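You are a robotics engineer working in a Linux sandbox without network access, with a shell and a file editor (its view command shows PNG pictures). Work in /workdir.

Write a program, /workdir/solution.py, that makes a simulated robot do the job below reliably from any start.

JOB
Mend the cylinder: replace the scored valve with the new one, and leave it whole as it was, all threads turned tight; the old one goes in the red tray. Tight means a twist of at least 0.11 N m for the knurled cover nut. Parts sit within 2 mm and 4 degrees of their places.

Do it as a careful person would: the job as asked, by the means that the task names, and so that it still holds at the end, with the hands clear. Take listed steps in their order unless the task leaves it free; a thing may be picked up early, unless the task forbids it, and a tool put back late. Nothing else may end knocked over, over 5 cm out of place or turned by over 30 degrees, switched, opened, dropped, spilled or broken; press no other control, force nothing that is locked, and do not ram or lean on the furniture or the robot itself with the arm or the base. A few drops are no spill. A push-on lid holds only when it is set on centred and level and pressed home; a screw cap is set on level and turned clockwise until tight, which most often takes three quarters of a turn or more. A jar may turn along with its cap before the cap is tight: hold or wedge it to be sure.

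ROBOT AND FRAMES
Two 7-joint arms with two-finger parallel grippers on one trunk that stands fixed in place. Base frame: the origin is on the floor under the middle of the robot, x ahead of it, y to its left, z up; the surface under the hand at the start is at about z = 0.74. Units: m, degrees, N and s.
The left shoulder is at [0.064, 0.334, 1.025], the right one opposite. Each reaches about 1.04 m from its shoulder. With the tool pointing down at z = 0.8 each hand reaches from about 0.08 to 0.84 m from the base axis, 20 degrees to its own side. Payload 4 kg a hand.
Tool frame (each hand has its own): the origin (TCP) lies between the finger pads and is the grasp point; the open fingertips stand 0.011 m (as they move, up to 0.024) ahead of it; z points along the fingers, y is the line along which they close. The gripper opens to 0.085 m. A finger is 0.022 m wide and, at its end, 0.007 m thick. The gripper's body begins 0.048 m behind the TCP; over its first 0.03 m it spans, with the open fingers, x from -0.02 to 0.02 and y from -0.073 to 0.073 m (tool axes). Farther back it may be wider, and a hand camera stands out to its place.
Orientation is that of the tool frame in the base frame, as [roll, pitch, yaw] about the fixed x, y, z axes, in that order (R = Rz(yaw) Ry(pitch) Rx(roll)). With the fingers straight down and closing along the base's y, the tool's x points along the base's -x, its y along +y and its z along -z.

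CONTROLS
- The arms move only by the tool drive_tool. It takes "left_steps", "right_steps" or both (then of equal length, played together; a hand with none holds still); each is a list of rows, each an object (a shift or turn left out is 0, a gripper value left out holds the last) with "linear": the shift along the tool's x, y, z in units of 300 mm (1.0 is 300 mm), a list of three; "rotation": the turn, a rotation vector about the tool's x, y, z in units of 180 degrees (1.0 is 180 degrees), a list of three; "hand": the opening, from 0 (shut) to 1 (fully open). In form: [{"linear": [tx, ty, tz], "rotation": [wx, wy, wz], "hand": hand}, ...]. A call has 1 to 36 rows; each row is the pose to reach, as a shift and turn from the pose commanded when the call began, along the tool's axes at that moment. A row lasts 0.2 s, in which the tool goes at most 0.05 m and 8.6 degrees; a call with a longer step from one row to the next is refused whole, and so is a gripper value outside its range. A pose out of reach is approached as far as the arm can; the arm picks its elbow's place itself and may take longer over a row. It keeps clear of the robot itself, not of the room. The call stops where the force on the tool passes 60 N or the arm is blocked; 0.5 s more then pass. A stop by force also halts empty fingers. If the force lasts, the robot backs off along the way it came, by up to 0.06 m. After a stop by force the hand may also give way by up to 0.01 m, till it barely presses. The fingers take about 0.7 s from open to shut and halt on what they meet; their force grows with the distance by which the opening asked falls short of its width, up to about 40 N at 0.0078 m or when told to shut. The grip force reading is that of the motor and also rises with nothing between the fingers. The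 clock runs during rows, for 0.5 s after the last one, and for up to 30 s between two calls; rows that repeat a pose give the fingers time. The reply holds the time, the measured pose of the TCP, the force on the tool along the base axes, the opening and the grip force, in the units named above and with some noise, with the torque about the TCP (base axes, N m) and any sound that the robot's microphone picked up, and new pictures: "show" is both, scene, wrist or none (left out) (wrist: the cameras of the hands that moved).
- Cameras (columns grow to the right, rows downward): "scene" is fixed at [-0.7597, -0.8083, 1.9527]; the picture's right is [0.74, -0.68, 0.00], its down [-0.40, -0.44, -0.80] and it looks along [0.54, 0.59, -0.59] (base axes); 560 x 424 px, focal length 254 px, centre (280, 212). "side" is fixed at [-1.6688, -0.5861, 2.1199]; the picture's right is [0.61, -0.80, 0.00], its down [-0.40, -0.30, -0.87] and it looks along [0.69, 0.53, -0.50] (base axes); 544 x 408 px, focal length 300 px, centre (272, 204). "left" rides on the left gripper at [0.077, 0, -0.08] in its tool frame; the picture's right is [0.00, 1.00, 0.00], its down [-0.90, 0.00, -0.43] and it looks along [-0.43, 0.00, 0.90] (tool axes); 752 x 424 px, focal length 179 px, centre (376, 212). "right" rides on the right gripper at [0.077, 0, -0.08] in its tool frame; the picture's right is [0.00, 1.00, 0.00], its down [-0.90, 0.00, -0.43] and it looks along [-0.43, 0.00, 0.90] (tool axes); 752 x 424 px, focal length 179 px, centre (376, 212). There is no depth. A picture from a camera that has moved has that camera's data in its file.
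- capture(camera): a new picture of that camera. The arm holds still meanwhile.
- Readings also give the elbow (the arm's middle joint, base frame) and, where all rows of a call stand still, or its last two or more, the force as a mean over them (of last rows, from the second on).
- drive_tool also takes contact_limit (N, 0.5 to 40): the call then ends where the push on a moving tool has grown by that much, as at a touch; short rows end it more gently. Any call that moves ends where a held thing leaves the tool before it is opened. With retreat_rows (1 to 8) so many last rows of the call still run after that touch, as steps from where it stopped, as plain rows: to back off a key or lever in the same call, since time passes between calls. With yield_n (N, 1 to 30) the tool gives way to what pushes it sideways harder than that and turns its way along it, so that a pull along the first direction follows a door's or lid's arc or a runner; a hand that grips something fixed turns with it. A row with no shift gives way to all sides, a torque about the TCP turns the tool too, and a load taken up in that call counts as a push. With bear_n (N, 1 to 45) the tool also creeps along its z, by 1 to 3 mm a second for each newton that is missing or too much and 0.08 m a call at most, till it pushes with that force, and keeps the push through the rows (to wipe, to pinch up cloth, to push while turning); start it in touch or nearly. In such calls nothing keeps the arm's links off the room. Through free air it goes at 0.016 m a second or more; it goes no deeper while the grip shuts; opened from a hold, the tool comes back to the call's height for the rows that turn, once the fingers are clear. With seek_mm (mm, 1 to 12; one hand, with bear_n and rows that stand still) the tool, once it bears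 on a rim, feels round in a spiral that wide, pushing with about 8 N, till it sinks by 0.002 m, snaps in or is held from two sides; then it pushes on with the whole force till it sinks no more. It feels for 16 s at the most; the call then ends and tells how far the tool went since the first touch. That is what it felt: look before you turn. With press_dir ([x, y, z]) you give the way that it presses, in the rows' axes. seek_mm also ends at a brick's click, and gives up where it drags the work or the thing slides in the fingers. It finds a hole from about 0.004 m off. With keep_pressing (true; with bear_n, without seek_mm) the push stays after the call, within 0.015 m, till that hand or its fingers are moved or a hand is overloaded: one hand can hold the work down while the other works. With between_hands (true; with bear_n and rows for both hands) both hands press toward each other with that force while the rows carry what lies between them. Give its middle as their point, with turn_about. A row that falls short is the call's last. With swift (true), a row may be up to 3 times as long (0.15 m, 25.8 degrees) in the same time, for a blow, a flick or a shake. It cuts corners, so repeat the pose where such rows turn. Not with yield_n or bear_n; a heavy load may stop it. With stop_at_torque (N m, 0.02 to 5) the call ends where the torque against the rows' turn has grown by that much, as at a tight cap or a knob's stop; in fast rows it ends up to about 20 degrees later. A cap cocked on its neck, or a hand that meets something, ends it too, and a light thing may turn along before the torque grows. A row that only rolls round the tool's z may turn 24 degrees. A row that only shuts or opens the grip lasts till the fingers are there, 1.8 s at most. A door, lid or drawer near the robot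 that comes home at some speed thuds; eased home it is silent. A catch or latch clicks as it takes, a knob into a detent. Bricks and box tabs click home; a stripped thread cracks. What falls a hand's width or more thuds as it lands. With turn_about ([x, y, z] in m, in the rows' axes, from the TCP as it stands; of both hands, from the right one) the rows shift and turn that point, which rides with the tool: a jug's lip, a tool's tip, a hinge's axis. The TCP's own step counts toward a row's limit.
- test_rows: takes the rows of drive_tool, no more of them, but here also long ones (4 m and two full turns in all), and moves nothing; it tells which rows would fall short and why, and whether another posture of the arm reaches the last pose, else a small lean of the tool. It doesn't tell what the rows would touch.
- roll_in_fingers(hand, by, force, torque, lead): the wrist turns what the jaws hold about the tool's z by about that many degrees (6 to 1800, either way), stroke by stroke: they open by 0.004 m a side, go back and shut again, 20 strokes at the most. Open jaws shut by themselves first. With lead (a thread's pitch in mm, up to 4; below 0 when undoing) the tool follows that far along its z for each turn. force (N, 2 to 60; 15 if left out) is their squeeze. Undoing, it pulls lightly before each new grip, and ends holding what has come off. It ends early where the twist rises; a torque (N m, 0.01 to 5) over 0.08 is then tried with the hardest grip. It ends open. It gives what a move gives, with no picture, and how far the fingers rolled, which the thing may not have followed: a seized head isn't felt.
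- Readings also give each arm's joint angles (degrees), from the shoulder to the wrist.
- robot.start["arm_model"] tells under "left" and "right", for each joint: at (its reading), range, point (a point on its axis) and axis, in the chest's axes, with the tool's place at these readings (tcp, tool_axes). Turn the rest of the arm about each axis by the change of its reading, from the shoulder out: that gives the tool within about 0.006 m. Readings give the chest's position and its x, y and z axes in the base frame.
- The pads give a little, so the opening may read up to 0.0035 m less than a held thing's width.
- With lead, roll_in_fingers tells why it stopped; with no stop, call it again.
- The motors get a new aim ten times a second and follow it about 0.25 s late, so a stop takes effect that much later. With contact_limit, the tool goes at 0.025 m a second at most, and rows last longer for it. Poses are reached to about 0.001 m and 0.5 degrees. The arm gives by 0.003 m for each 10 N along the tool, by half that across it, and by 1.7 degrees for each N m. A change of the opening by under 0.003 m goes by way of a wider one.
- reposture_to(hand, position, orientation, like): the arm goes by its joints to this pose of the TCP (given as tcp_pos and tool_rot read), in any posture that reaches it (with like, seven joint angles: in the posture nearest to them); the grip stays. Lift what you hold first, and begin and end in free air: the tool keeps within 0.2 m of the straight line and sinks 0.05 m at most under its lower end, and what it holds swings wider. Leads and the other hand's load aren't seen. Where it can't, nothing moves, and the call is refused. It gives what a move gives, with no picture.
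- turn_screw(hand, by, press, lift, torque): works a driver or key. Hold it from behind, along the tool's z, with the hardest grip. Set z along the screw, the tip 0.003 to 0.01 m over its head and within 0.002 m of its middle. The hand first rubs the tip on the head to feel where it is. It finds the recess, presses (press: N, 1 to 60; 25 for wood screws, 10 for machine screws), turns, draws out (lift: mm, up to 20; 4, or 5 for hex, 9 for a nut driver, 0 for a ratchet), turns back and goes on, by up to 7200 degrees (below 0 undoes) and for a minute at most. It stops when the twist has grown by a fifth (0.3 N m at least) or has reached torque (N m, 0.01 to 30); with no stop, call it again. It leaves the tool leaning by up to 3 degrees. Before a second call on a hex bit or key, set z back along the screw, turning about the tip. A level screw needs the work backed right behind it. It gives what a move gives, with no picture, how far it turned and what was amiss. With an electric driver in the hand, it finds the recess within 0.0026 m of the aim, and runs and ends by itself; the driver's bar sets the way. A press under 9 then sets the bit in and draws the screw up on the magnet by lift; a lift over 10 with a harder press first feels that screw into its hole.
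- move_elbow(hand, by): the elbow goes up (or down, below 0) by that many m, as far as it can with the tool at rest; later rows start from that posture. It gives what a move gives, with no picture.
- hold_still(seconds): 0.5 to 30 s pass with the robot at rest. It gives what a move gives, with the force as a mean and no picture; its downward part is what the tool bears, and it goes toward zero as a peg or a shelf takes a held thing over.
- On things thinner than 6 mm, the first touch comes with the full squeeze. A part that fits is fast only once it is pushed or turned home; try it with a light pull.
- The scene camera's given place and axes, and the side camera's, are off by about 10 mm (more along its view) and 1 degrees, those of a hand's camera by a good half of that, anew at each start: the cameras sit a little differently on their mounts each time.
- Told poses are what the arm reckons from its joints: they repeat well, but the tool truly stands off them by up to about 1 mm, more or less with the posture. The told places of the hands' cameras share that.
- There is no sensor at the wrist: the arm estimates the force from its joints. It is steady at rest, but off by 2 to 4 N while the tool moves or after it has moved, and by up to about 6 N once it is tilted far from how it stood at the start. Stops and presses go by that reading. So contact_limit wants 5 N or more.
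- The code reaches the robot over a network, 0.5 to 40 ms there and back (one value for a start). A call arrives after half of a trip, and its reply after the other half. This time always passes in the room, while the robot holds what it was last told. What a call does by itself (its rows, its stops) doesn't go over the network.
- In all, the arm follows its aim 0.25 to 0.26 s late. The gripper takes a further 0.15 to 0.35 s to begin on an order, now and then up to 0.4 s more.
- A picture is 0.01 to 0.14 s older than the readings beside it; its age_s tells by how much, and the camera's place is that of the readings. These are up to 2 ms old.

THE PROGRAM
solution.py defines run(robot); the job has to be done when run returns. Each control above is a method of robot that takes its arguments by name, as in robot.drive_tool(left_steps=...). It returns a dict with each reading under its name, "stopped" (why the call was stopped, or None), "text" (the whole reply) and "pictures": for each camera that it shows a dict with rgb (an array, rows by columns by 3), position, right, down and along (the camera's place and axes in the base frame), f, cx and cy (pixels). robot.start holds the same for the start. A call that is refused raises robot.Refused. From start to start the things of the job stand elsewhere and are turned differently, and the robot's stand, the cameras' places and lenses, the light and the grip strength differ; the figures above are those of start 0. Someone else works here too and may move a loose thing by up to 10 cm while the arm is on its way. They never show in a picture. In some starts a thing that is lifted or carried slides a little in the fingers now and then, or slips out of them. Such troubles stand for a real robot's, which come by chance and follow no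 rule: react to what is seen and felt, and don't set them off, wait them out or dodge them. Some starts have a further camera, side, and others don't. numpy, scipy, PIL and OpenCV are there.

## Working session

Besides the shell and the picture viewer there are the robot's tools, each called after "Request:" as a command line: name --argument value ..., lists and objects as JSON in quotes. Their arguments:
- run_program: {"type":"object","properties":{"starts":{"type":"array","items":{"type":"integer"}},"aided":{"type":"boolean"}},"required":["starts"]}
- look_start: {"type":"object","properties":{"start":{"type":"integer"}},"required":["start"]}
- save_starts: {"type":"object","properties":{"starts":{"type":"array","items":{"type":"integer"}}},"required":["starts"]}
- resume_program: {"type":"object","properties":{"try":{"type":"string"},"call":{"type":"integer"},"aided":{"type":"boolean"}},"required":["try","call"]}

Start 0 reads:
t: 0.0
left_tcp_pos: [0.4576, -0.0525, 1.1457]
left_tool_rot: [-179.9, 0.2, -179.9]
left_contact_force: [0.0, 0.0, 0.0]
left_moment: [0.0, 0.0, 0.0]
left_gripper_width: 0.0853
left_gripper_force: 0.1
left_joint angles: [48.8, 36.4, 14.7, 36.9, -9.1, 107.2, 140.3]
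left_elbow: [0.2289, 0.1449, 1.3621]
right_tcp_pos: [0.4276, -0.4587, 1.104]
right_tool_rot: [-180.0, 0.1, -179.9]
right_contact_force: [0.0, 0.0, 0.0]
right_moment: [0.0, 0.0, 0.0]
right_gripper_width: 0.0853
right_gripper_force: 0.1
right_joint angles: [17.0, 12.1, 46.6, 85.5, -8.8, 86.1, -150.4]
right_elbow: [0.151, -0.3101, 1.435]
chest position: [0.0, 0.0, 1.0249]
chest axes: [[1.0, 0.0004, 0.0], [-0.0004, 1.0, 0.0], [0.0, 0.0, 1.0]]
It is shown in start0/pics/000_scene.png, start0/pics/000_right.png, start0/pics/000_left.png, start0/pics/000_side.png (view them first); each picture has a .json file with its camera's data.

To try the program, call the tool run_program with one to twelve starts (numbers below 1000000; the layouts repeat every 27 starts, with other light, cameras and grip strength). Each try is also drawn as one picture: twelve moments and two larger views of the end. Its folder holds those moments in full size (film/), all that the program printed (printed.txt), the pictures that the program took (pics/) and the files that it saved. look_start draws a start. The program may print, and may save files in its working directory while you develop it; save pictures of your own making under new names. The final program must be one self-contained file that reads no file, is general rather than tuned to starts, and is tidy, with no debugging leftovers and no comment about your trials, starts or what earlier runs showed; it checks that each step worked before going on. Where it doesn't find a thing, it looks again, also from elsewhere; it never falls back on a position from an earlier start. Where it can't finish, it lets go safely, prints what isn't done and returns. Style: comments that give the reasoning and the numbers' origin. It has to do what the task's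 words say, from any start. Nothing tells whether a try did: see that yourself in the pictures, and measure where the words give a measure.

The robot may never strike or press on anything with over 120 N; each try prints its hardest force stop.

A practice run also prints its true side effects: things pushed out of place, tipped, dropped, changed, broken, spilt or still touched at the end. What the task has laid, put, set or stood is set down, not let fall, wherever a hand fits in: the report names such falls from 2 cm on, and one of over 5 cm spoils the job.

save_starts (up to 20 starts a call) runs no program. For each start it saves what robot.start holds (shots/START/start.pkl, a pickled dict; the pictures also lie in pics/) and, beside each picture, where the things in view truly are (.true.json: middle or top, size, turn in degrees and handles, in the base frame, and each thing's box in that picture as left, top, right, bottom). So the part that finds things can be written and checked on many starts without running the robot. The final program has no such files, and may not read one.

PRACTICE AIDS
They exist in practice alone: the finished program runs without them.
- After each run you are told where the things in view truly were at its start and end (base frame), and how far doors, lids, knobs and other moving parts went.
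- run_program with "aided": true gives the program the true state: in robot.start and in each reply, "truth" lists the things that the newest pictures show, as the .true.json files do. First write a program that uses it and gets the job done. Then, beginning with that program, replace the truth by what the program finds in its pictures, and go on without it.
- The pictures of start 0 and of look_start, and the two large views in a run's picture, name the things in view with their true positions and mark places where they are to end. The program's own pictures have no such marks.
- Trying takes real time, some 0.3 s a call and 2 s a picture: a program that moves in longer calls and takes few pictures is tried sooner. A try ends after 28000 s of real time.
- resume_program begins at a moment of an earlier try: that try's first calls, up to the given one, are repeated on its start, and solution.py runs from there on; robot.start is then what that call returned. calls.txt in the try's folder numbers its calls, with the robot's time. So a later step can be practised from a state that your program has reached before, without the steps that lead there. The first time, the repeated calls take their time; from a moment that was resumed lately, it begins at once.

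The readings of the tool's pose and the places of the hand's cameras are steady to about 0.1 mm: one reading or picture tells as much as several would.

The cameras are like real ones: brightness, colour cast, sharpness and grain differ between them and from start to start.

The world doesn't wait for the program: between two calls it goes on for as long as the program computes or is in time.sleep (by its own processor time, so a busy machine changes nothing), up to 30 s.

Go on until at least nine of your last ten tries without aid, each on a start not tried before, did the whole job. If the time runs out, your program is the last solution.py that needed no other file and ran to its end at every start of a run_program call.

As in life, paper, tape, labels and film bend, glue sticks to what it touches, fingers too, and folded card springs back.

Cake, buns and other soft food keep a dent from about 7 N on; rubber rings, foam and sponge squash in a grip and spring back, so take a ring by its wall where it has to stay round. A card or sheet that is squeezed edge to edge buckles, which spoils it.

```bash
cd /workdir; ls -laR . | head -50; for f in start0/pics/*.json; do echo $f; cat $f; echo; done; nproc; free -g; python3 -c "import cv2, scipy, numpy; print(cv2.__version__, scipy.__version__, numpy.__version__)"
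```

```text
.:
total 16
drwxr-xr-x  4 agent agent 4096 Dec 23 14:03 .
drwxr-xr-x 22 root  root  4096 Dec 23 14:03 ..
drwxr-xr-x  2 agent agent 4096 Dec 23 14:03 pics
drwxr-xr-x  3 agent agent 4096 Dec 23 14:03 start0

./pics:
total 8
drwxr-xr-x 2 agent agent 4096 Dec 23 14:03 .
drwxr-xr-x 4 agent agent 4096 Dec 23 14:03 ..

./start0:
total 12
drwxr-xr-x 3 agent agent 4096 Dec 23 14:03 .
drwxr-xr-x 4 agent agent 4096 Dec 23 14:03 ..
drwxr-xr-x 2 agent agent 4096 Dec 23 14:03 pics

./start0/pics:
total 1408
drwxr-xr-x 2 agent agent   4096 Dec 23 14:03 .
drwxr-xr-x 3 agent agent   4096 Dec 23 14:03 ..
-rw-r--r-- 1 agent agent    198 Jan  1  1970 000_left.json
-rw-r--r-- 1 agent agent 368075 Jan  1  1970 000_left.png
-rw-r--r-- 1 agent agent    197 Jan  1  1970 000_right.json
-rw-r--r-- 1 agent agent 408600 Jan  1  1970 000_right.png
-rw-r--r-- 1 agent agent    197 Jan  1  1970 000_scene.json
-rw-r--r-- 1 agent agent 301883 Jan  1  1970 000_scene.png
-rw-r--r-- 1 agent agent    198 Jan  1  1970 000_side.json
-rw-r--r-- 1 agent agent 335680 Jan  1  1970 000_side.png
start0/pics/000_left.json
{"position": [0.3799, -0.0535, 1.2257], "right": [-0.0025, 1.0, -0.0029], "down": [0.9015, 0.0035, 0.4329], "along": [0.4329, -0.0015, -0.9015], "f": 178.6, "cx": 376.0, "cy": 212.0, "age_s": 0.051}
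start0/pics/000_right.json
{"position": [0.3509, -0.4582, 1.1832], "right": [-0.0036, 1.0, -0.0015], "down": [0.9021, 0.0039, 0.4316], "along": [0.4316, 0.0002, -0.9021], "f": 178.6, "cx": 376.0, "cy": 212.0, "age_s": 0.052}
start0/pics/000_scene.json
{"position": [-0.7597, -0.8083, 1.9527], "right": [0.737, -0.6758, 0.0], "down": [-0.4013, -0.4377, -0.8046], "along": [0.5438, 0.593, -0.5938], "f": 253.7, "cx": 280.0, "cy": 212.0, "age_s": 0.05}
start0/pics/000_side.json
{"position": [-1.6688, -0.5861, 2.1199], "right": [0.6057, -0.7957, 0.0], "down": [-0.3962, -0.3016, -0.8672], "along": [0.69, 0.5253, -0.4979], "f": 299.7, "cx": 272.0, "cy": 204.0, "age_s": 0.031}
2
               total        used        free      shared  buff/cache   available
Mem:               3           0           3           0           0           3
Swap:              0           0           0
4.12.0 1.16.1 2.3.5
```

View /workdir/start0/pics/000_scene.png

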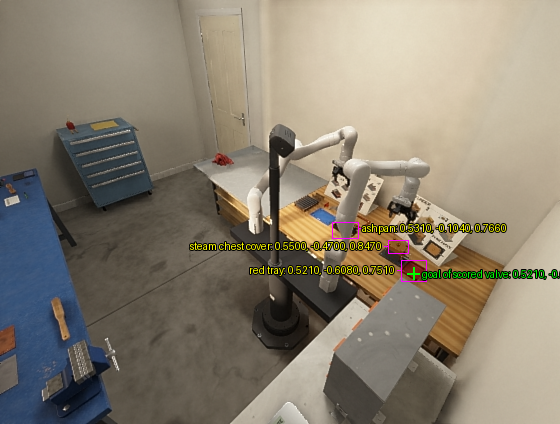

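View /workdir/start0/pics/000_right.png

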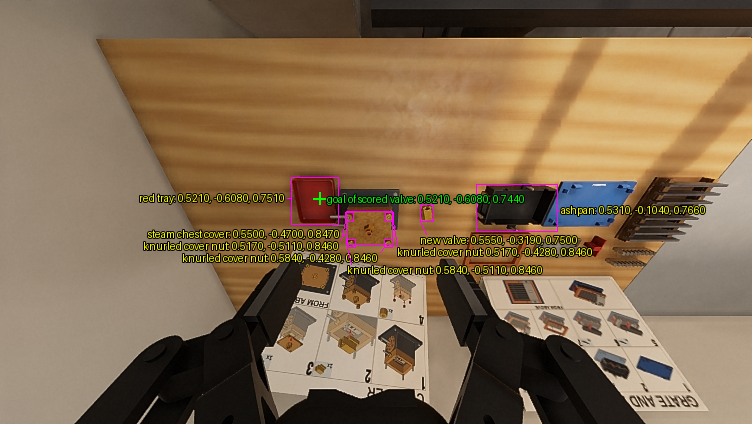

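View /workdir/start0/pics/000_left.png

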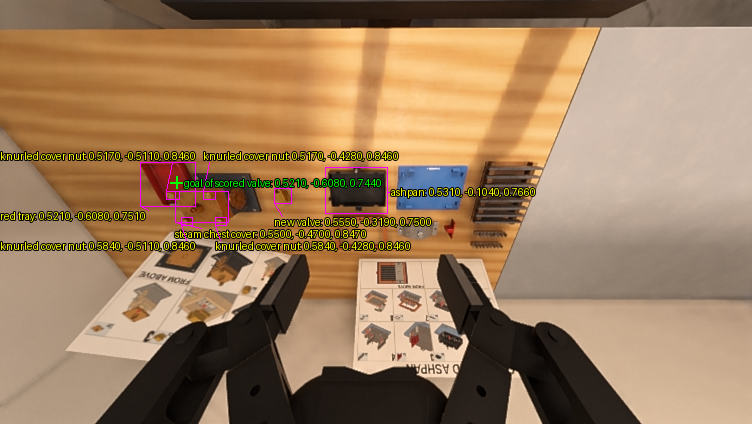

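View /workdir/start0/pics/000_side.png

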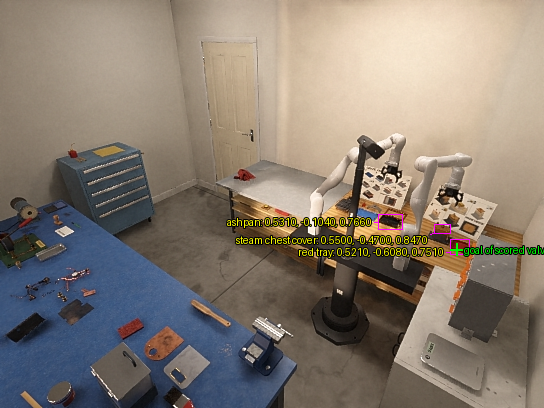

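Request:
save_starts --starts '[0,1,2,3,4,5,6,7,8,9,10,11,12,13,14,15,16,17,18,19]'

```text
shots/0: start.pkl, pics/000_scene.true.json, pics/000_right.true.json, pics/000_left.true.json, pics/000_side.true.json
shots/1: start.pkl, pics/000_scene.true.json, pics/000_right.true.json, pics/000_left.true.json, pics/000_side.true.json
shots/2: start.pkl, pics/000_scene.true.json, pics/000_right.true.json, pics/000_left.true.json, pics/000_side.true.json
shots/3: start.pkl, pics/000_scene.true.json, pics/000_right.true.json, pics/000_left.true.json, pics/000_side.true.json
shots/4: start.pkl, pics/000_scene.true.json, pics/000_right.true.json, pics/000_left.true.json, pics/000_side.true.json
shots/5: start.pkl, pics/000_scene.true.json, pics/000_right.true.json, pics/000_left.true.json
shots/6: start.pkl, pics/000_scene.true.json, pics/000_right.true.json, pics/000_left.true.json
shots/7: start.pkl, pics/000_scene.true.json, pics/000_right.true.json, pics/000_left.true.json, pics/000_side.true.json
shots/8: start.pkl, pics/000_scene.true.json, pics/000_right.true.json, pics/000_left.true.json, pics/000_side.true.json
shots/9: start.pkl, pics/000_scene.true.json, pics/000_right.true.json, pics/000_left.true.json, pics/000_side.true.json
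shots/10: start.pkl, pics/000_scene.true.json, pics/000_right.true.json, pics/000_left.true.json
shots/11: start.pkl, pics/000_scene.true.json, pics/000_right.true.json, pics/000_left.true.json, pics/000_side.true.json
shots/12: start.pkl, pics/000_scene.true.json, pics/000_right.true.json, pics/000_left.true.json, pics/000_side.true.json
shots/13: start.pkl, pics/000_scene.true.json, pics/000_right.true.json, pics/000_left.true.json, pics/000_side.true.json
shots/14: start.pkl, pics/000_scene.true.json, pics/000_right.true.json, pics/000_left.true.json, pics/000_side.true.json
shots/15: start.pkl, pics/000_scene.true.json, pics/000_right.true.json, pics/000_left.true.json, pics/000_side.true.json
shots/16: start.pkl, pics/000_scene.true.json, pics/000_right.true.json, pics/000_left.true.json, pics/000_side.true.json
shots/17: start.pkl, pics/000_scene.true.json, pics/000_right.true.json, pics/000_left.true.json, pics/000_side.true.json
shots/18: start.pkl, pics/000_scene.true.json, pics/000_right.true.json, pics/000_left.true.json, pics/000_side.true.json
shots/19: start.pkl, pics/000_scene.true.json, pics/000_right.true.json, pics/000_left.true.json, pics/000_side.true.json
```

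```bash
cd /workdir; cat shots/0/pics/000_right.true.json; echo; python3 -c "
import pickle,json
d=pickle.load(open('shots/0/start.pkl','rb'))
for k,v in d.items():
    if k!='pictures': print(k,':',v)
print({k:(v if k!='rgb' else v.shape) for k,v in d['pictures']['right'].items()})
for s in range(20):
    d=pickle.load(open(f'shots/{s}/start.pkl','rb'))
    print(s,d['left_tcp_pos'],d['right_tcp_pos'],d['right_tool_rot'],d['chest position'],d['pictures']['right']['f'],d['pictures']['right']['rgb'].shape)
"
```

```text
{"time_s": 0.0, "things": [{"name": "new valve", "centre": [0.555, -0.319, 0.75], "size": [0.043, 0.03, 0.02], "yaw": -166.0, "tilt": 0, "foot_top_z": [0.74, 0.76], "box": [420, 204, 433, 221]}, {"name": "steam chest cover", "centre": [0.55, -0.47, 0.847], "size": [0.096, 0.08, 0.026], "yaw": -90.0, "tilt": 0, "foot_top_z": [0.834, 0.86], "box": [346, 211, 392, 244]}, {"name": "knurled cover nut", "centre": [0.517, -0.428, 0.846], "size": [0.016, 0.016, 0.012], "yaw": -90.0, "tilt": 0, "foot_top_z": [0.84, 0.852], "box": [385, 212, 393, 221]}, {"name": "knurled cover nut", "centre": [0.584, -0.428, 0.846], "size": [0.016, 0.016, 0.012], "yaw": -90.0, "tilt": 0, "foot_top_z": [0.84, 0.852], "box": [384, 239, 392, 247]}, {"name": "knurled cover nut", "centre": [0.517, -0.511, 0.846], "size": [0.016, 0.016, 0.012], "yaw": -90.0, "tilt": 0, "foot_top_z": [0.84, 0.852], "box": [345, 212, 353, 221]}, {"name": "knurled cover nut", "centre": [0.584, -0.511, 0.846], "size": [0.016, 0.016, 0.012], "yaw": -90.0, "tilt": 0, "foot_top_z": [0.84, 0.852], "box": [347, 239, 355, 247]}, {"name": "worn tray", "top": [0.521, -0.608, 0.744], "size": [0.114, 0.094], "yaw": 180.0}, {"name": "red tray", "centre": [0.521, -0.608, 0.751], "size": [0.12, 0.1, 0.022], "yaw": 180.0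, "tilt": 0, "foot_top_z": [0.74, 0.762], "box": [291, 177, 338, 224]}, {"name": "ashpan", "centre": [0.531, -0.104, 0.766], "size": [0.158, 0.122, 0.052], "yaw": -90.0, "tilt": 0, "foot_top_z": [0.74, 0.792], "box": [476, 184, 557, 231]}]}
stopped : None
text : t: 0.0
left_tcp_pos: [0.4576, -0.0525, 1.1457]
left_tool_rot: [-179.9, 0.2, -179.9]
left_contact_force: [0.0, 0.0, 0.0]
left_moment: [0.0, 0.0, 0.0]
left_gripper_width: 0.0853
left_gripper_force: 0.1
left_joint angles: [48.8, 36.4, 14.7, 36.9, -9.1, 107.2, 140.3]
left_elbow: [0.2289, 0.1449, 1.3621]
right_tcp_pos: [0.4276, -0.4587, 1.104]
right_tool_rot: [-180.0, 0.1, -179.9]
right_contact_force: [0.0, 0.0, 0.0]
right_moment: [0.0, 0.0, 0.0]
right_gripper_width: 0.0853
right_gripper_force: 0.1
right_joint angles: [17.0, 12.1, 46.6, 85.5, -8.8, 86.1, -150.4]
right_elbow: [0.151, -0.3101, 1.435]
chest position: [0.0, 0.0, 1.0249]
chest axes: [[1.0, 0.0004, 0.0], [-0.0004, 1.0, 0.0], [0.0, 0.0, 1.0]]
t : 0.0
left_tcp_pos : [0.4576, -0.0525, 1.1457]
left_tool_rot : [-179.9, 0.2, -179.9]
left_contact_force : [0.0, 0.0, 0.0]
left_moment : [0.0, 0.0, 0.0]
left_gripper_width : 0.0853
left_gripper_force : 0.1
left_joint angles : [48.8, 36.4, 14.7, 36.9, -9.1, 107.2, 140.3]
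left_elbow : [0.2289, 0.1449, 1.3621]
right_tcp_pos : [0.4276, -0.4587, 1.104]
right_tool_rot : [-180.0, 0.1, -179.9]
right_contact_force : [0.0, 0.0, 0.0]
right_moment : [0.0, 0.0, 0.0]
right_gripper_width : 0.0853
right_gripper_force : 0.1
right_joint angles : [17.0, 12.1, 46.6, 85.5, -8.8, 86.1, -150.4]
right_elbow : [0.151, -0.3101, 1.435]
chest position : [0.0, 0.0, 1.0249]
chest axes : [[1.0, 0.0004, 0.0], [-0.0004, 1.0, 0.0], [0.0, 0.0, 1.0]]
arm_model : {'left': {'at': [48.84, 36.43, 14.73, 36.93, -9.09, 107.15, 140.31], 'range': [[-175.0, 175.0], [-126.0, 126.0], [-175.0, 175.0], [2.0, 145.0], [-175.0, 175.0], [-117.0, 117.0], [-175.0, 175.0]], 'point': [[0.06, 0.33, -0.1284], [0.064, 0.3335, 0.0], [0.1511, 0.2437, 0.1693], [0.2295, 0.1446, 0.3376], [0.3789, 0.0126, 0.3988], [0.4567, -0.052, 0.4304], [0.4571, -0.0524, 0.2629]], 'axis': [[0.0, 0.0, -1.0], [0.7529, 0.6582, 0.0], [0.3908, -0.4471, 0.8046], [0.5935, 0.7906, 0.151], [0.7351, -0.6088, 0.2982], [0.6378, 0.7702, 0.0002], [0.0028, -0.002, -1.0]], 'slides': [False, False, False, False, False, False, False], 'tcp': [0.4574, -0.0527, 0.1209], 'tool_axes': [[-1.0, -0.0011, -0.0027], [-0.0011, 1.0, -0.002], [0.0028, -0.002, -1.0]]}, 'right': {'at': [17.0, 12.1, 46.55, 85.47, -8.77, 86.11, -150.39], 'range': [[-175.0, 175.0], [-126.0, 126.0], [-175.0, 175.0], [2.0, 145.0], [-175.0, 175.0], [-117.0, 117.0], [-175.0, 175.0]], 'point': [[0.06, -0.33, -0.1284], [0.0616, -0.3351, 0.0], [0.1056, -0.3283, 0.2057], [0.1509, -0.3099, 0.4104], [0.3349, -0.4068, 0.3956], [0.427, -0.4587, 0.3886], [0.4273, -0.4586, 0.2211]], 'axis': [[0.0, 0.0, 1.0], [-0.2924, 0.9563, 0.0], [-0.2005, -0.0613, -0.9778], [0.4777, 0.8652, -0.1522], [-0.8685, 0.4912, 0.0665], [0.4923, 0.8704, -0.0001], [-0.0011, 0.0008, 1.0]], 'slides': [False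, False, False, False, False, False, False], 'tcp': [0.4274, -0.4588, 0.0791], 'tool_axes': [[-1.0, -0.002, -0.0011], [-0.002, 1.0, -0.0008], [0.0011, -0.0008, -1.0]]}}
{'position': array([ 0.3509, -0.4582,  1.1832]), 'right': array([-0.0036,  1.    , -0.0015]), 'down': array([0.9021, 0.0039, 0.4316]), 'along': array([ 4.316e-01,  2.000e-04, -9.021e-01]), 'f': 178.6, 'cx': 376.0, 'cy': 212.0, 'age_s': 0.052, 'rgb': (424, 752, 3)}
0 [0.4576, -0.0525, 1.1457] [0.4276, -0.4587, 1.104] [-180.0, 0.1, -179.9] [0.0, 0.0, 1.0249] 178.6 (424, 752, 3)
1 [0.3721, -0.056, 1.1452] [0.4893, -0.5377, 1.0413] [-180.0, 0.1, 179.9] [-0.0, 0.0001, 1.0248] 178.6 (424, 752, 3)
2 [0.4584, -0.0251, 1.1448] [0.4757, -0.5873, 1.0735] [-180.0, 0.0, -179.9] [-0.0, -0.0001, 1.0248] 178.6 (424, 752, 3)
3 [0.5386, -0.0758, 1.04] [0.4642, -0.5925, 1.0561] [180.0, 0.1, -180.0] [0.0, -0.0002, 1.0249] 178.6 (424, 752, 3)
4 [0.4518, -0.0838, 1.0713] [0.376, -0.5387, 1.0914] [-180.0, 0.0, -180.0] [0.0001, -0.0001, 1.0248] 178.6 (424, 752, 3)
5 [0.4595, -0.0136, 1.1449] [0.3727, -0.5579, 1.0601] [-180.0, 0.0, -180.0] [0.0001, 0.0001, 1.0249] 178.6 (424, 752, 3)
6 [0.4588, -0.0287, 1.1451] [0.4689, -0.5301, 1.0381] [-180.0, 0.0, -180.0] [-0.0001, 0.0, 1.0248] 178.6 (424, 752, 3)
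7 [0.541, -0.0514, 1.0683] [0.3995, -0.5187, 1.1324] [180.0, 0.0, 180.0] [0.0, 0.0, 1.0247] 178.6 (424, 752, 3)
8 [0.4597, -0.0224, 1.1454] [0.4369, -0.4492, 1.0578] [179.9, 0.0, -179.9] [-0.0, 0.0001, 1.0247] 178.6 (424, 752, 3)
9 [0.3696, -0.0701, 1.1449] [0.4629, -0.4892, 1.0511] [-180.0, 0.0, -179.9] [-0.0001, 0.0002, 1.0249] 178.6 (424, 752, 3)
10 [0.4581, -0.0351, 1.1452] [0.308, -0.4479, 1.1276] [180.0, 0.0, -180.0] [0.0001, -0.0, 1.0248] 178.6 (424, 752, 3)
11 [0.4585, -0.0322, 1.1449] [0.39, -0.4399, 1.1329] [180.0, 0.1, -180.0] [-0.0, 0.0001, 1.0245] 178.6 (424, 752, 3)
12 [0.4597, -0.0233, 1.1444] [0.5134, -0.5497, 1.0472] [180.0, 0.0, -179.9] [-0.0, 0.0001, 1.0248] 178.6 (424, 752, 3)
13 [0.5431, -0.021, 1.0676] [0.4046, -0.4774, 1.1318] [-180.0, 0.0, -179.9] [-0.0001, 0.0001, 1.0249] 178.6 (424, 752, 3)
14 [0.3713, -0.0603, 1.1452] [0.3709, -0.506, 1.129] [180.0, 0.0, 180.0] [0.0002, 0.0001, 1.0248] 178.6 (424, 752, 3)
15 [0.3703, -0.0671, 1.1452] [0.3653, -0.5083, 1.1289] [180.0, -0.2, 179.9] [-0.0, -0.0001, 1.0247] 178.6 (424, 752, 3)
16 [0.454, -0.0725, 1.0788] [0.3777, -0.5003, 1.1429] [-180.0, 0.0, -180.0] [-0.0, 0.0001, 1.0248] 178.6 (424, 752, 3)
17 [0.4595, -0.013, 1.1455] [0.3091, -0.4467, 1.1431] [-180.0, 0.0, -180.0] [-0.0, 0.0001, 1.0248] 178.6 (424, 752, 3)
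18 [0.4595, -0.0049, 1.1447] [0.3695, -0.4575, 1.1452] [180.0, 0.0, 180.0] [-0.0, 0.0002, 1.0248] 178.6 (424, 752, 3)
19 [0.4572, -0.0496, 1.1451] [0.3266, -0.497, 1.1111] [-179.9, -0.1, 180.0] [-0.0, 0.0001, 1.025] 178.6 (424, 752, 3)
```

```bash
cd /workdir; python3 -c "
import cv2,numpy as np
ims=[cv2.resize(cv2.imread(f'shots/{s}/pics/000_right.png'),(752,424)) for s in range(12)]
cv2.imwrite('pics/m.png',np.vstack([np.hstack(ims[i*3:i*3+3]) for i in range(4)]))
"
```

```text
(no output)
```

View /workdir/pics/m.png

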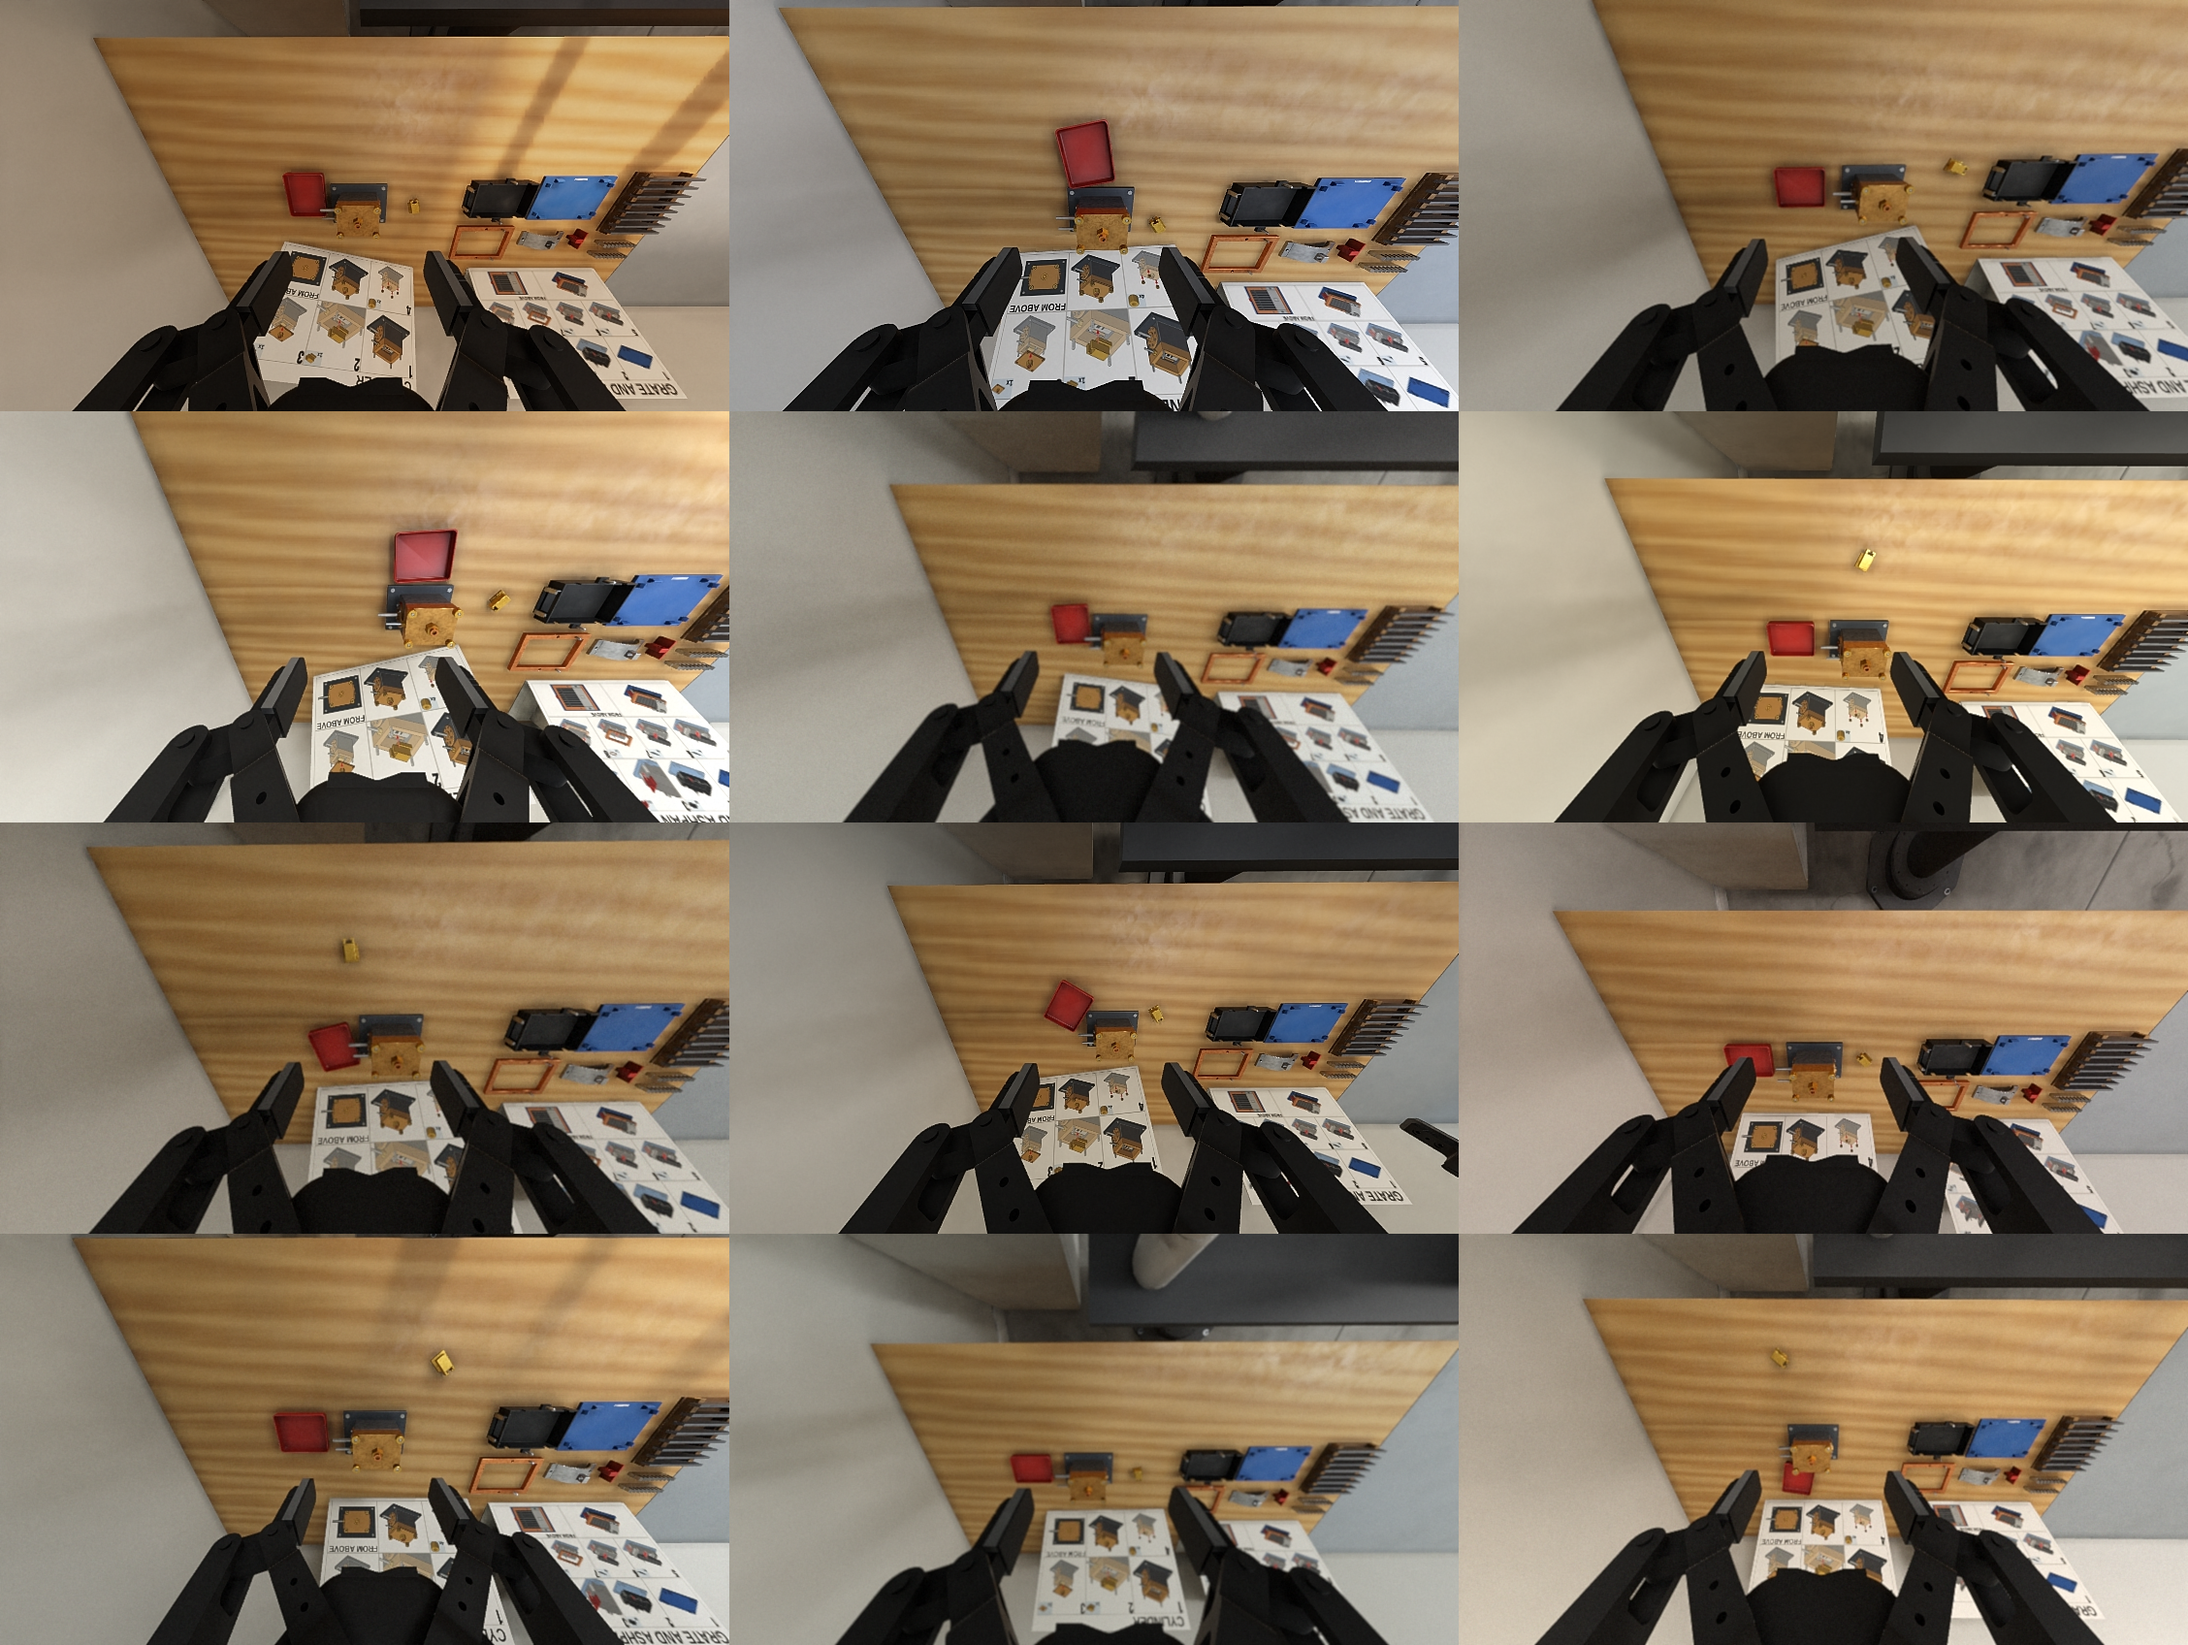

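Request:
save_starts --starts '[20,21,22,23,24,25,26,27,28,29,30,31,32,33,34,35,36,37,38,39]'

```text
shots/20: start.pkl, pics/000_scene.true.json, pics/000_right.true.json, pics/000_left.true.json, pics/000_side.true.json
shots/21: start.pkl, pics/000_scene.true.json, pics/000_right.true.json, pics/000_left.true.json
shots/22: start.pkl, pics/000_scene.true.json, pics/000_right.true.json, pics/000_left.true.json, pics/000_side.true.json
shots/23: start.pkl, pics/000_scene.true.json, pics/000_right.true.json, pics/000_left.true.json, pics/000_side.true.json
shots/24: start.pkl, pics/000_scene.true.json, pics/000_right.true.json, pics/000_left.true.json, pics/000_side.true.json
shots/25: start.pkl, pics/000_scene.true.json, pics/000_right.true.json, pics/000_left.true.json, pics/000_side.true.json
shots/26: start.pkl, pics/000_scene.true.json, pics/000_right.true.json, pics/000_left.true.json, pics/000_side.true.json
shots/27: start.pkl, pics/000_scene.true.json, pics/000_right.true.json, pics/000_left.true.json, pics/000_side.true.json
shots/28: start.pkl, pics/000_scene.true.json, pics/000_right.true.json, pics/000_left.true.json
shots/29: start.pkl, pics/000_scene.true.json, pics/000_right.true.json, pics/000_left.true.json
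shots/30: start.pkl, pics/000_scene.true.json, pics/000_right.true.json, pics/000_left.true.json, pics/000_side.true.json
shots/31: start.pkl, pics/000_scene.true.json, pics/000_right.true.json, pics/000_left.true.json, pics/000_side.true.json
shots/32: start.pkl, pics/000_scene.true.json, pics/000_right.true.json, pics/000_left.true.json, pics/000_side.true.json
shots/33: start.pkl, pics/000_scene.true.json, pics/000_right.true.json, pics/000_left.true.json, pics/000_side.true.json
shots/34: start.pkl, pics/000_scene.true.json, pics/000_right.true.json, pics/000_left.true.json, pics/000_side.true.json
shots/35: start.pkl, pics/000_scene.true.json, pics/000_right.true.json, pics/000_left.true.json, pics/000_side.true.json
shots/36: start.pkl, pics/000_scene.true.json, pics/000_right.true.json, pics/000_left.true.json, pics/000_side.true.json
shots/37: start.pkl, pics/000_scene.true.json, pics/000_right.true.json, pics/000_left.true.json, pics/000_side.true.json
shots/38: start.pkl, pics/000_scene.true.json, pics/000_right.true.json, pics/000_left.true.json
shots/39: start.pkl, pics/000_scene.true.json, pics/000_right.true.json, pics/000_left.true.json, pics/000_side.true.json
```

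```bash
cd /workdir; python3 -c "
import pickle,json,glob
for s in range(40):
    T={}
    for f in glob.glob(f'shots/{s}/pics/*.true.json'):
        for t in json.load(open(f))['things']:
            T[t['name']]=t
    print(s,' | '.join(f\"{n[:9]} {T[n]['centre']} {T[n]['yaw']} {T[n]['tilt']}\" if n in T else n+' -' for n in ['steam chest cover','new valve','red tray']), T.get('new valve',{}).get('size'),T['steam chest cover']['size'], set(T)-{'steam chest cover','new valve','red tray','worn tray','ashpan','knurled cover nut'})
"
```

```text
0 steam che [0.55, -0.47, 0.847] -90.0 0 | new valve [0.555, -0.319, 0.75] -166.0 0 | red tray [0.521, -0.608, 0.751] 180.0 0 [0.043, 0.03, 0.02] [0.096, 0.08, 0.026] set()
1 steam che [0.6, -0.52, 0.847] -90.0 0 | new valve [0.638, -0.381, 0.75] -145.0 0 | red tray [0.474, -0.549, 0.751] -169.0 0 [0.043, 0.03, 0.02] [0.096, 0.08, 0.026] {'steam chest leaflet'}
2 steam che [0.55, -0.47, 0.847] -90.0 0 | new valve [0.5, -0.276, 0.75] 70.0 0 | red tray [0.545, -0.645, 0.751] -90.0 0 [0.043, 0.03, 0.02] [0.096, 0.08, 0.026] {'steam chest leaflet'}
3 steam che [0.55, -0.47, 0.847] -90.0 0 | new valve [0.532, -0.282, 0.75] -38.0 0 | red tray [0.431, -0.475, 0.751] -87.0 0 [0.043, 0.03, 0.02] [0.096, 0.08, 0.026] {'grate leaflet', 'steel fire arch', 'damper', 'copper fire ring', 'steam chest leaflet'}
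4 steam che [0.55, -0.47, 0.847] -90.0 0 | new valve [0.654, -0.315, 0.75] 71.0 0 | red tray [0.523, -0.606, 0.751] -177.0 0 [0.043, 0.03, 0.02] [0.096, 0.08, 0.026] {'copper fire ring', 'steel fire arch'}
5 steam che [0.55, -0.47, 0.847] -90.0 0 | new valve [0.345, -0.471, 0.75] 156.0 0 | red tray [0.545, -0.645, 0.751] -90.0 0 [0.043, 0.03, 0.02] [0.096, 0.08, 0.026] {'steel fire arch'}
6 steam che [0.6, -0.47, 0.847] -90.0 0 | new valve [0.406, -0.558, 0.75] -174.0 0 | red tray [0.627, -0.605, 0.751] -165.0 0 [0.043, 0.03, 0.02] [0.096, 0.08, 0.026] {'steam chest leaflet'}
7 steam che [0.55, -0.47, 0.847] -90.0 0 | new valve [0.501, -0.343, 0.75] 32.0 0 | red tray [0.477, -0.595, 0.751] 149.0 0 [0.043, 0.03, 0.02] [0.096, 0.08, 0.026] {'damper', 'grate leaflet', 'copper fire ring', 'steel fire arch'}
8 steam che [0.65, -0.47, 0.847] -90.0 0 | new valve [0.644, -0.336, 0.75] -136.0 0 | red tray [0.645, -0.645, 0.751] -90.0 0 [0.043, 0.03, 0.02] [0.096, 0.08, 0.026] set()
9 steam che [0.55, -0.47, 0.847] -90.0 0 | new valve [0.39, -0.331, 0.75] 42.0 0 | red tray [0.545, -0.645, 0.751] -90.0 0 [0.043, 0.03, 0.02] [0.096, 0.08, 0.026] set()
10 steam che [0.55, -0.47, 0.847] -90.0 0 | new valve [0.568, -0.314, 0.75] 12.0 0 | red tray - [0.043, 0.03, 0.02] [0.096, 0.08, 0.026] set()
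11 steam che [0.55, -0.47, 0.847] -90.0 0 | new valve [0.32, -0.547, 0.75] 50.0 0 | red tray - [0.043, 0.03, 0.02] [0.096, 0.08, 0.026] set()
12 steam che [0.55, -0.47, 0.847] -90.0 0 | new valve [0.513, -0.274, 0.75] 142.0 0 | red tray [0.545, -0.645, 0.751] -90.0 0 [0.043, 0.03, 0.02] [0.096, 0.08, 0.026] {'steam chest leaflet'}
13 steam che [0.55, -0.47, 0.847] -90.0 0 | new valve [0.419, -0.428, 0.75] -7.0 0 | red tray [0.545, -0.645, 0.751] -90.0 0 [0.043, 0.03, 0.02] [0.096, 0.08, 0.026] {'grate leaflet', 'steel fire arch', 'firebar', 'damper', 'copper fire ring'}
14 steam che [0.55, -0.47, 0.847] -90.0 0 | new valve [0.367, -0.32, 0.75] 130.0 0 | red tray [0.545, -0.645, 0.751] -90.0 0 [0.043, 0.03, 0.02] [0.096, 0.08, 0.026] set()
15 steam che [0.55, -0.47, 0.847] -90.0 0 | new valve [0.461, -0.298, 0.75] -91.0 0 | red tray [0.424, -0.528, 0.751] 12.0 0 [0.043, 0.03, 0.02] [0.096, 0.08, 0.026] set()
16 steam che [0.55, -0.47, 0.847] -90.0 0 | new valve [0.679, -0.374, 0.75] 119.0 0 | red tray - [0.043, 0.03, 0.02] [0.096, 0.08, 0.026] {'copper fire ring', 'steel fire arch'}
17 steam che [0.55, -0.47, 0.847] -90.0 0 | new valve [0.521, -0.319, 0.75] -20.0 0 | red tray - [0.043, 0.03, 0.02] [0.096, 0.08, 0.026] {'steel fire arch'}
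18 steam che [0.6, -0.52, 0.847] -90.0 0 | new valve [0.653, -0.331, 0.75] -122.0 0 | red tray - [0.043, 0.03, 0.02] [0.096, 0.08, 0.026] set()
19 steam che [0.6, -0.47, 0.847] -90.0 0 | new valve [0.634, -0.336, 0.75] 98.0 0 | red tray [0.496, -0.577, 0.751] -44.0 0 [0.043, 0.03, 0.02] [0.096, 0.08, 0.026] set()
20 steam che [0.55, -0.47, 0.847] -90.0 0 | new valve [0.606, -0.352, 0.75] 63.0 0 | red tray [0.545, -0.645, 0.751] -90.0 0 [0.043, 0.03, 0.02] [0.096, 0.08, 0.026] set()
21 steam che [0.55, -0.47, 0.847] -90.0 0 | new valve [0.434, -0.305, 0.75] 18.0 0 | red tray [0.415, -0.508, 0.751] -91.0 0 [0.043, 0.03, 0.02] [0.096, 0.08, 0.026] {'steam chest leaflet'}
22 steam che [0.55, -0.47, 0.847] -90.0 0 | new valve [0.559, -0.348, 0.75] -119.0 0 | red tray [0.556, -0.613, 0.751] -81.0 0 [0.043, 0.03, 0.02] [0.096, 0.08, 0.026] {'steel fire arch'}
23 steam che [0.55, -0.47, 0.847] -90.0 0 | new valve [0.417, -0.544, 0.75] 82.0 0 | red tray [0.545, -0.645, 0.751] -90.0 0 [0.043, 0.03, 0.02] [0.096, 0.08, 0.026] {'grate leaflet', 'steel fire arch', 'firebar', 'damper', 'copper fire ring'}
24 steam che [0.65, -0.47, 0.847] -90.0 0 | new valve [0.692, -0.603, 0.75] -19.0 0 | red tray [0.606, -0.315, 0.751] -58.0 0 [0.043, 0.03, 0.02] [0.096, 0.08, 0.026] set()
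25 steam che [0.55, -0.47, 0.847] -90.0 0 | new valve [0.433, -0.364, 0.75] -46.0 0 | red tray [0.545, -0.645, 0.751] -90.0 0 [0.043, 0.03, 0.02] [0.096, 0.08, 0.026] {'steel fire arch', 'steam chest leaflet'}
26 steam che [0.55, -0.47, 0.847] -90.0 0 | new valve [0.657, -0.3, 0.75] -77.0 0 | red tray [0.425, -0.512, 0.751] 8.0 0 [0.043, 0.03, 0.02] [0.096, 0.08, 0.026] {'steel fire arch'}
27 steam che [0.55, -0.47, 0.847] -90.0 0 | new valve [0.555, -0.319, 0.75] -166.0 0 | red tray [0.521, -0.608, 0.751] 180.0 0 [0.043, 0.03, 0.02] [0.096, 0.08, 0.026] set()
28 steam che [0.6, -0.52, 0.847] -90.0 0 | new valve [0.638, -0.381, 0.75] -145.0 0 | red tray [0.474, -0.549, 0.751] -169.0 0 [0.043, 0.03, 0.02] [0.096, 0.08, 0.026] set()
29 steam che [0.55, -0.47, 0.847] -90.0 0 | new valve [0.5, -0.276, 0.75] 70.0 0 | red tray [0.545, -0.645, 0.751] -90.0 0 [0.043, 0.03, 0.02] [0.096, 0.08, 0.026] set()
30 steam che [0.55, -0.47, 0.847] -90.0 0 | new valve [0.532, -0.282, 0.75] -38.0 0 | red tray [0.431, -0.475, 0.751] -87.0 0 [0.043, 0.03, 0.02] [0.096, 0.08, 0.026] {'grate leaflet', 'steel fire arch', 'damper', 'copper fire ring', 'steam chest leaflet'}
31 steam che [0.55, -0.47, 0.847] -90.0 0 | new valve [0.654, -0.315, 0.75] 71.0 0 | red tray [0.523, -0.606, 0.751] -177.0 0 [0.043, 0.03, 0.02] [0.096, 0.08, 0.026] set()
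32 steam che [0.55, -0.47, 0.847] -90.0 0 | new valve [0.345, -0.471, 0.75] 156.0 0 | red tray [0.545, -0.645, 0.751] -90.0 0 [0.043, 0.03, 0.02] [0.096, 0.08, 0.026] {'steel fire arch'}
33 steam che [0.6, -0.47, 0.847] -90.0 0 | new valve [0.406, -0.558, 0.75] -174.0 0 | red tray [0.627, -0.605, 0.751] -165.0 0 [0.043, 0.03, 0.02] [0.096, 0.08, 0.026] set()
34 steam che [0.55, -0.47, 0.847] -90.0 0 | new valve [0.501, -0.343, 0.75] 32.0 0 | red tray [0.477, -0.595, 0.751] 149.0 0 [0.043, 0.03, 0.02] [0.096, 0.08, 0.026] {'damper', 'copper fire ring', 'steel fire arch'}
35 steam che [0.65, -0.47, 0.847] -90.0 0 | new valve [0.644, -0.336, 0.75] -136.0 0 | red tray [0.645, -0.645, 0.751] -90.0 0 [0.043, 0.03, 0.02] [0.096, 0.08, 0.026] {'damper', 'copper fire ring', 'steel fire arch'}
36 steam che [0.55, -0.47, 0.847] -90.0 0 | new valve [0.39, -0.331, 0.75] 42.0 0 | red tray [0.545, -0.645, 0.751] -90.0 0 [0.043, 0.03, 0.02] [0.096, 0.08, 0.026] set()
37 steam che [0.55, -0.47, 0.847] -90.0 0 | new valve [0.568, -0.314, 0.75] 12.0 0 | red tray - [0.043, 0.03, 0.02] [0.096, 0.08, 0.026] set()
38 steam che [0.55, -0.47, 0.847] -90.0 0 | new valve [0.32, -0.547, 0.75] 50.0 0 | red tray - [0.043, 0.03, 0.02] [0.096, 0.08, 0.026] set()
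39 steam che [0.55, -0.47, 0.847] -90.0 0 | new valve [0.513, -0.274, 0.75] 142.0 0 | red tray [0.545, -0.645, 0.751] -90.0 0 [0.043, 0.03, 0.02] [0.096, 0.08, 0.026] {'copper fire ring', 'steel fire arch', 'steam chest leaflet'}
```

```bash
mkdir -p /workdir/dev && cd /workdir && cat > dev/base.py <<'EOF'
import numpy as np, cv2, pickle
from scipy.spatial.transform import Rotation as Rot

def down(yaw=0.0, lean=0.0):
    return Rot.from_euler('z', yaw, degrees=True).as_matrix() @ Rot.from_euler('y', -lean, degrees=True).as_matrix() @ np.diag([-1., 1., -1.])

class Arm:
    def __init__(s, robot, side='right'):
        s.robot, s.side, s.r = robot, side, robot.start
        s.n = 0
    def g(s, k): return s.r[f'{s.side}_{k}']
    @property
    def p(s): return np.array(s.g('tcp_pos'), float)
    @property
    def R(s): return Rot.from_euler('xyz', s.g('tool_rot'), degrees=True).as_matrix()
    def log(s, tag=''):
        r = s.r
        print(tag, 't', r['t'], s.g('tcp_pos'), s.g('tool_rot'), 'F', s.g('contact_force'), 'M', s.g('moment'), 'w', s.g('gripper_width'), s.g('gripper_force'), 'j', s.g('joint angles'), 'stop:', r['stopped'])
        extra = [l for l in r['text'].split('\n') if not l.startswith(('left_', 'right_', 'chest', 't:'))]
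        if extra: print('   >>', extra)
    def drive(s, rows, **kw):
        s.r = s.robot.drive_tool(**{s.side + '_steps': rows}, **kw)
        return s.r
    def move(s, p=None, R=None, hand=None, step=0.04, turn=8.0, hold=0, **kw):
        p = s.p if p is None else np.array(p, float)
        R = s.R if R is None else R
        while True:
            d = s.R.T @ (p - s.p)
            w = Rot.from_matrix(s.R.T @ R).as_rotvec(degrees=True)
            n = max(1, int(np.ceil(max(np.linalg.norm(d) / step, np.linalg.norm(w) / turn))))
            m = min(n, 36 - hold)
            rows = [dict(linear=(d * k / n / .3).tolist(), rotation=(w * k / n / 180).tolist()) for k in list(range(1, m + 1)) + [m] * hold]
            if hand is not None:
                for r in rows: r['hand'] = float(np.clip(hand / .085, 0, 1))
            s.drive(rows, **kw)
            if m == n or s.r['stopped']: return s.r
    def grip(s, w, n=1):
        return s.drive([dict(hand=float(np.clip(w / .085, 0, 1)))] * n)
    def snap(s, name):
        r = s.robot.capture(camera=s.side)
        pic = r['pictures'][s.side]
        pickle.dump(dict(pic=pic, p=s.p, R=s.R, truth=r.get('truth'), w=s.g('gripper_width'), keys=list(r)), open(f'{name}.pkl', 'wb'))
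        return pic
    def look(s, target, dist, yaw, lean):
        R = down(yaw, lean)
        cam = np.array(target) - dist * (R @ [-.43, 0, .903])
        return s.move(cam - R @ [.077, 0, -.08], R)
EOF
cat > dev/e1.py <<'EOF'
def run(robot):
    a = Arm(robot)
    print(robot.start.get('truth'))
    a.move([.62,-.5,1.02], down(0,20)); a.log(); a.snap('card1')
    a.move([.66,-.5,.95], down(0,20)); a.log(); a.snap('card2')
    a.move([.55,-.47,.95], down(0,0)); a.log(); a.snap('cyl1')
    a.move([.55,-.47,.89], down(0,0)); a.log(); a.snap('cyl2')
    a.move([.60,-.47,.89], down(0,0)); a.log(); a.snap('cyl3')
    a.move([.43,-.47,.89], down(0,0)); a.log()
    a.move([.47,-.47,.83], down(0,30)); a.log(); a.snap('cyl4')
    a.move([.45,-.32,.89], down(0,0)); a.log()
    a.move([.555,-.319,.80], down(14,0)); a.log(); a.snap('v1')
    a.move([.60,-.31,.785], down(14,0)); a.log(); a.snap('v2')
    a.move([.555,-.319,.785], down(14,0)); a.log()
    a.move([.555,-.319,.765], down(14,0)); a.log(); a.snap('v3')
    a.move([.555,-.319,.77], down(14,30)); a.log(); a.snap('v4')
    a.move([.555,-.319,.90], down(14,0)); a.log()
    a.move([.555,-.319,.90], down(-76,0)); a.log()
    a.move([.555,-.319,.78], down(-76,0)); a.log(); a.snap('v5')
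    a.move([.555,-.319,.775], down(-76,25)); a.log(); a.snap('v6')
    a.move([.555,-.319,.95], down(-76,0)); a.log()
    print(a.r['text'])
EOF
cat dev/base.py dev/e1.py > solution.py
```

```text
(no output)
```

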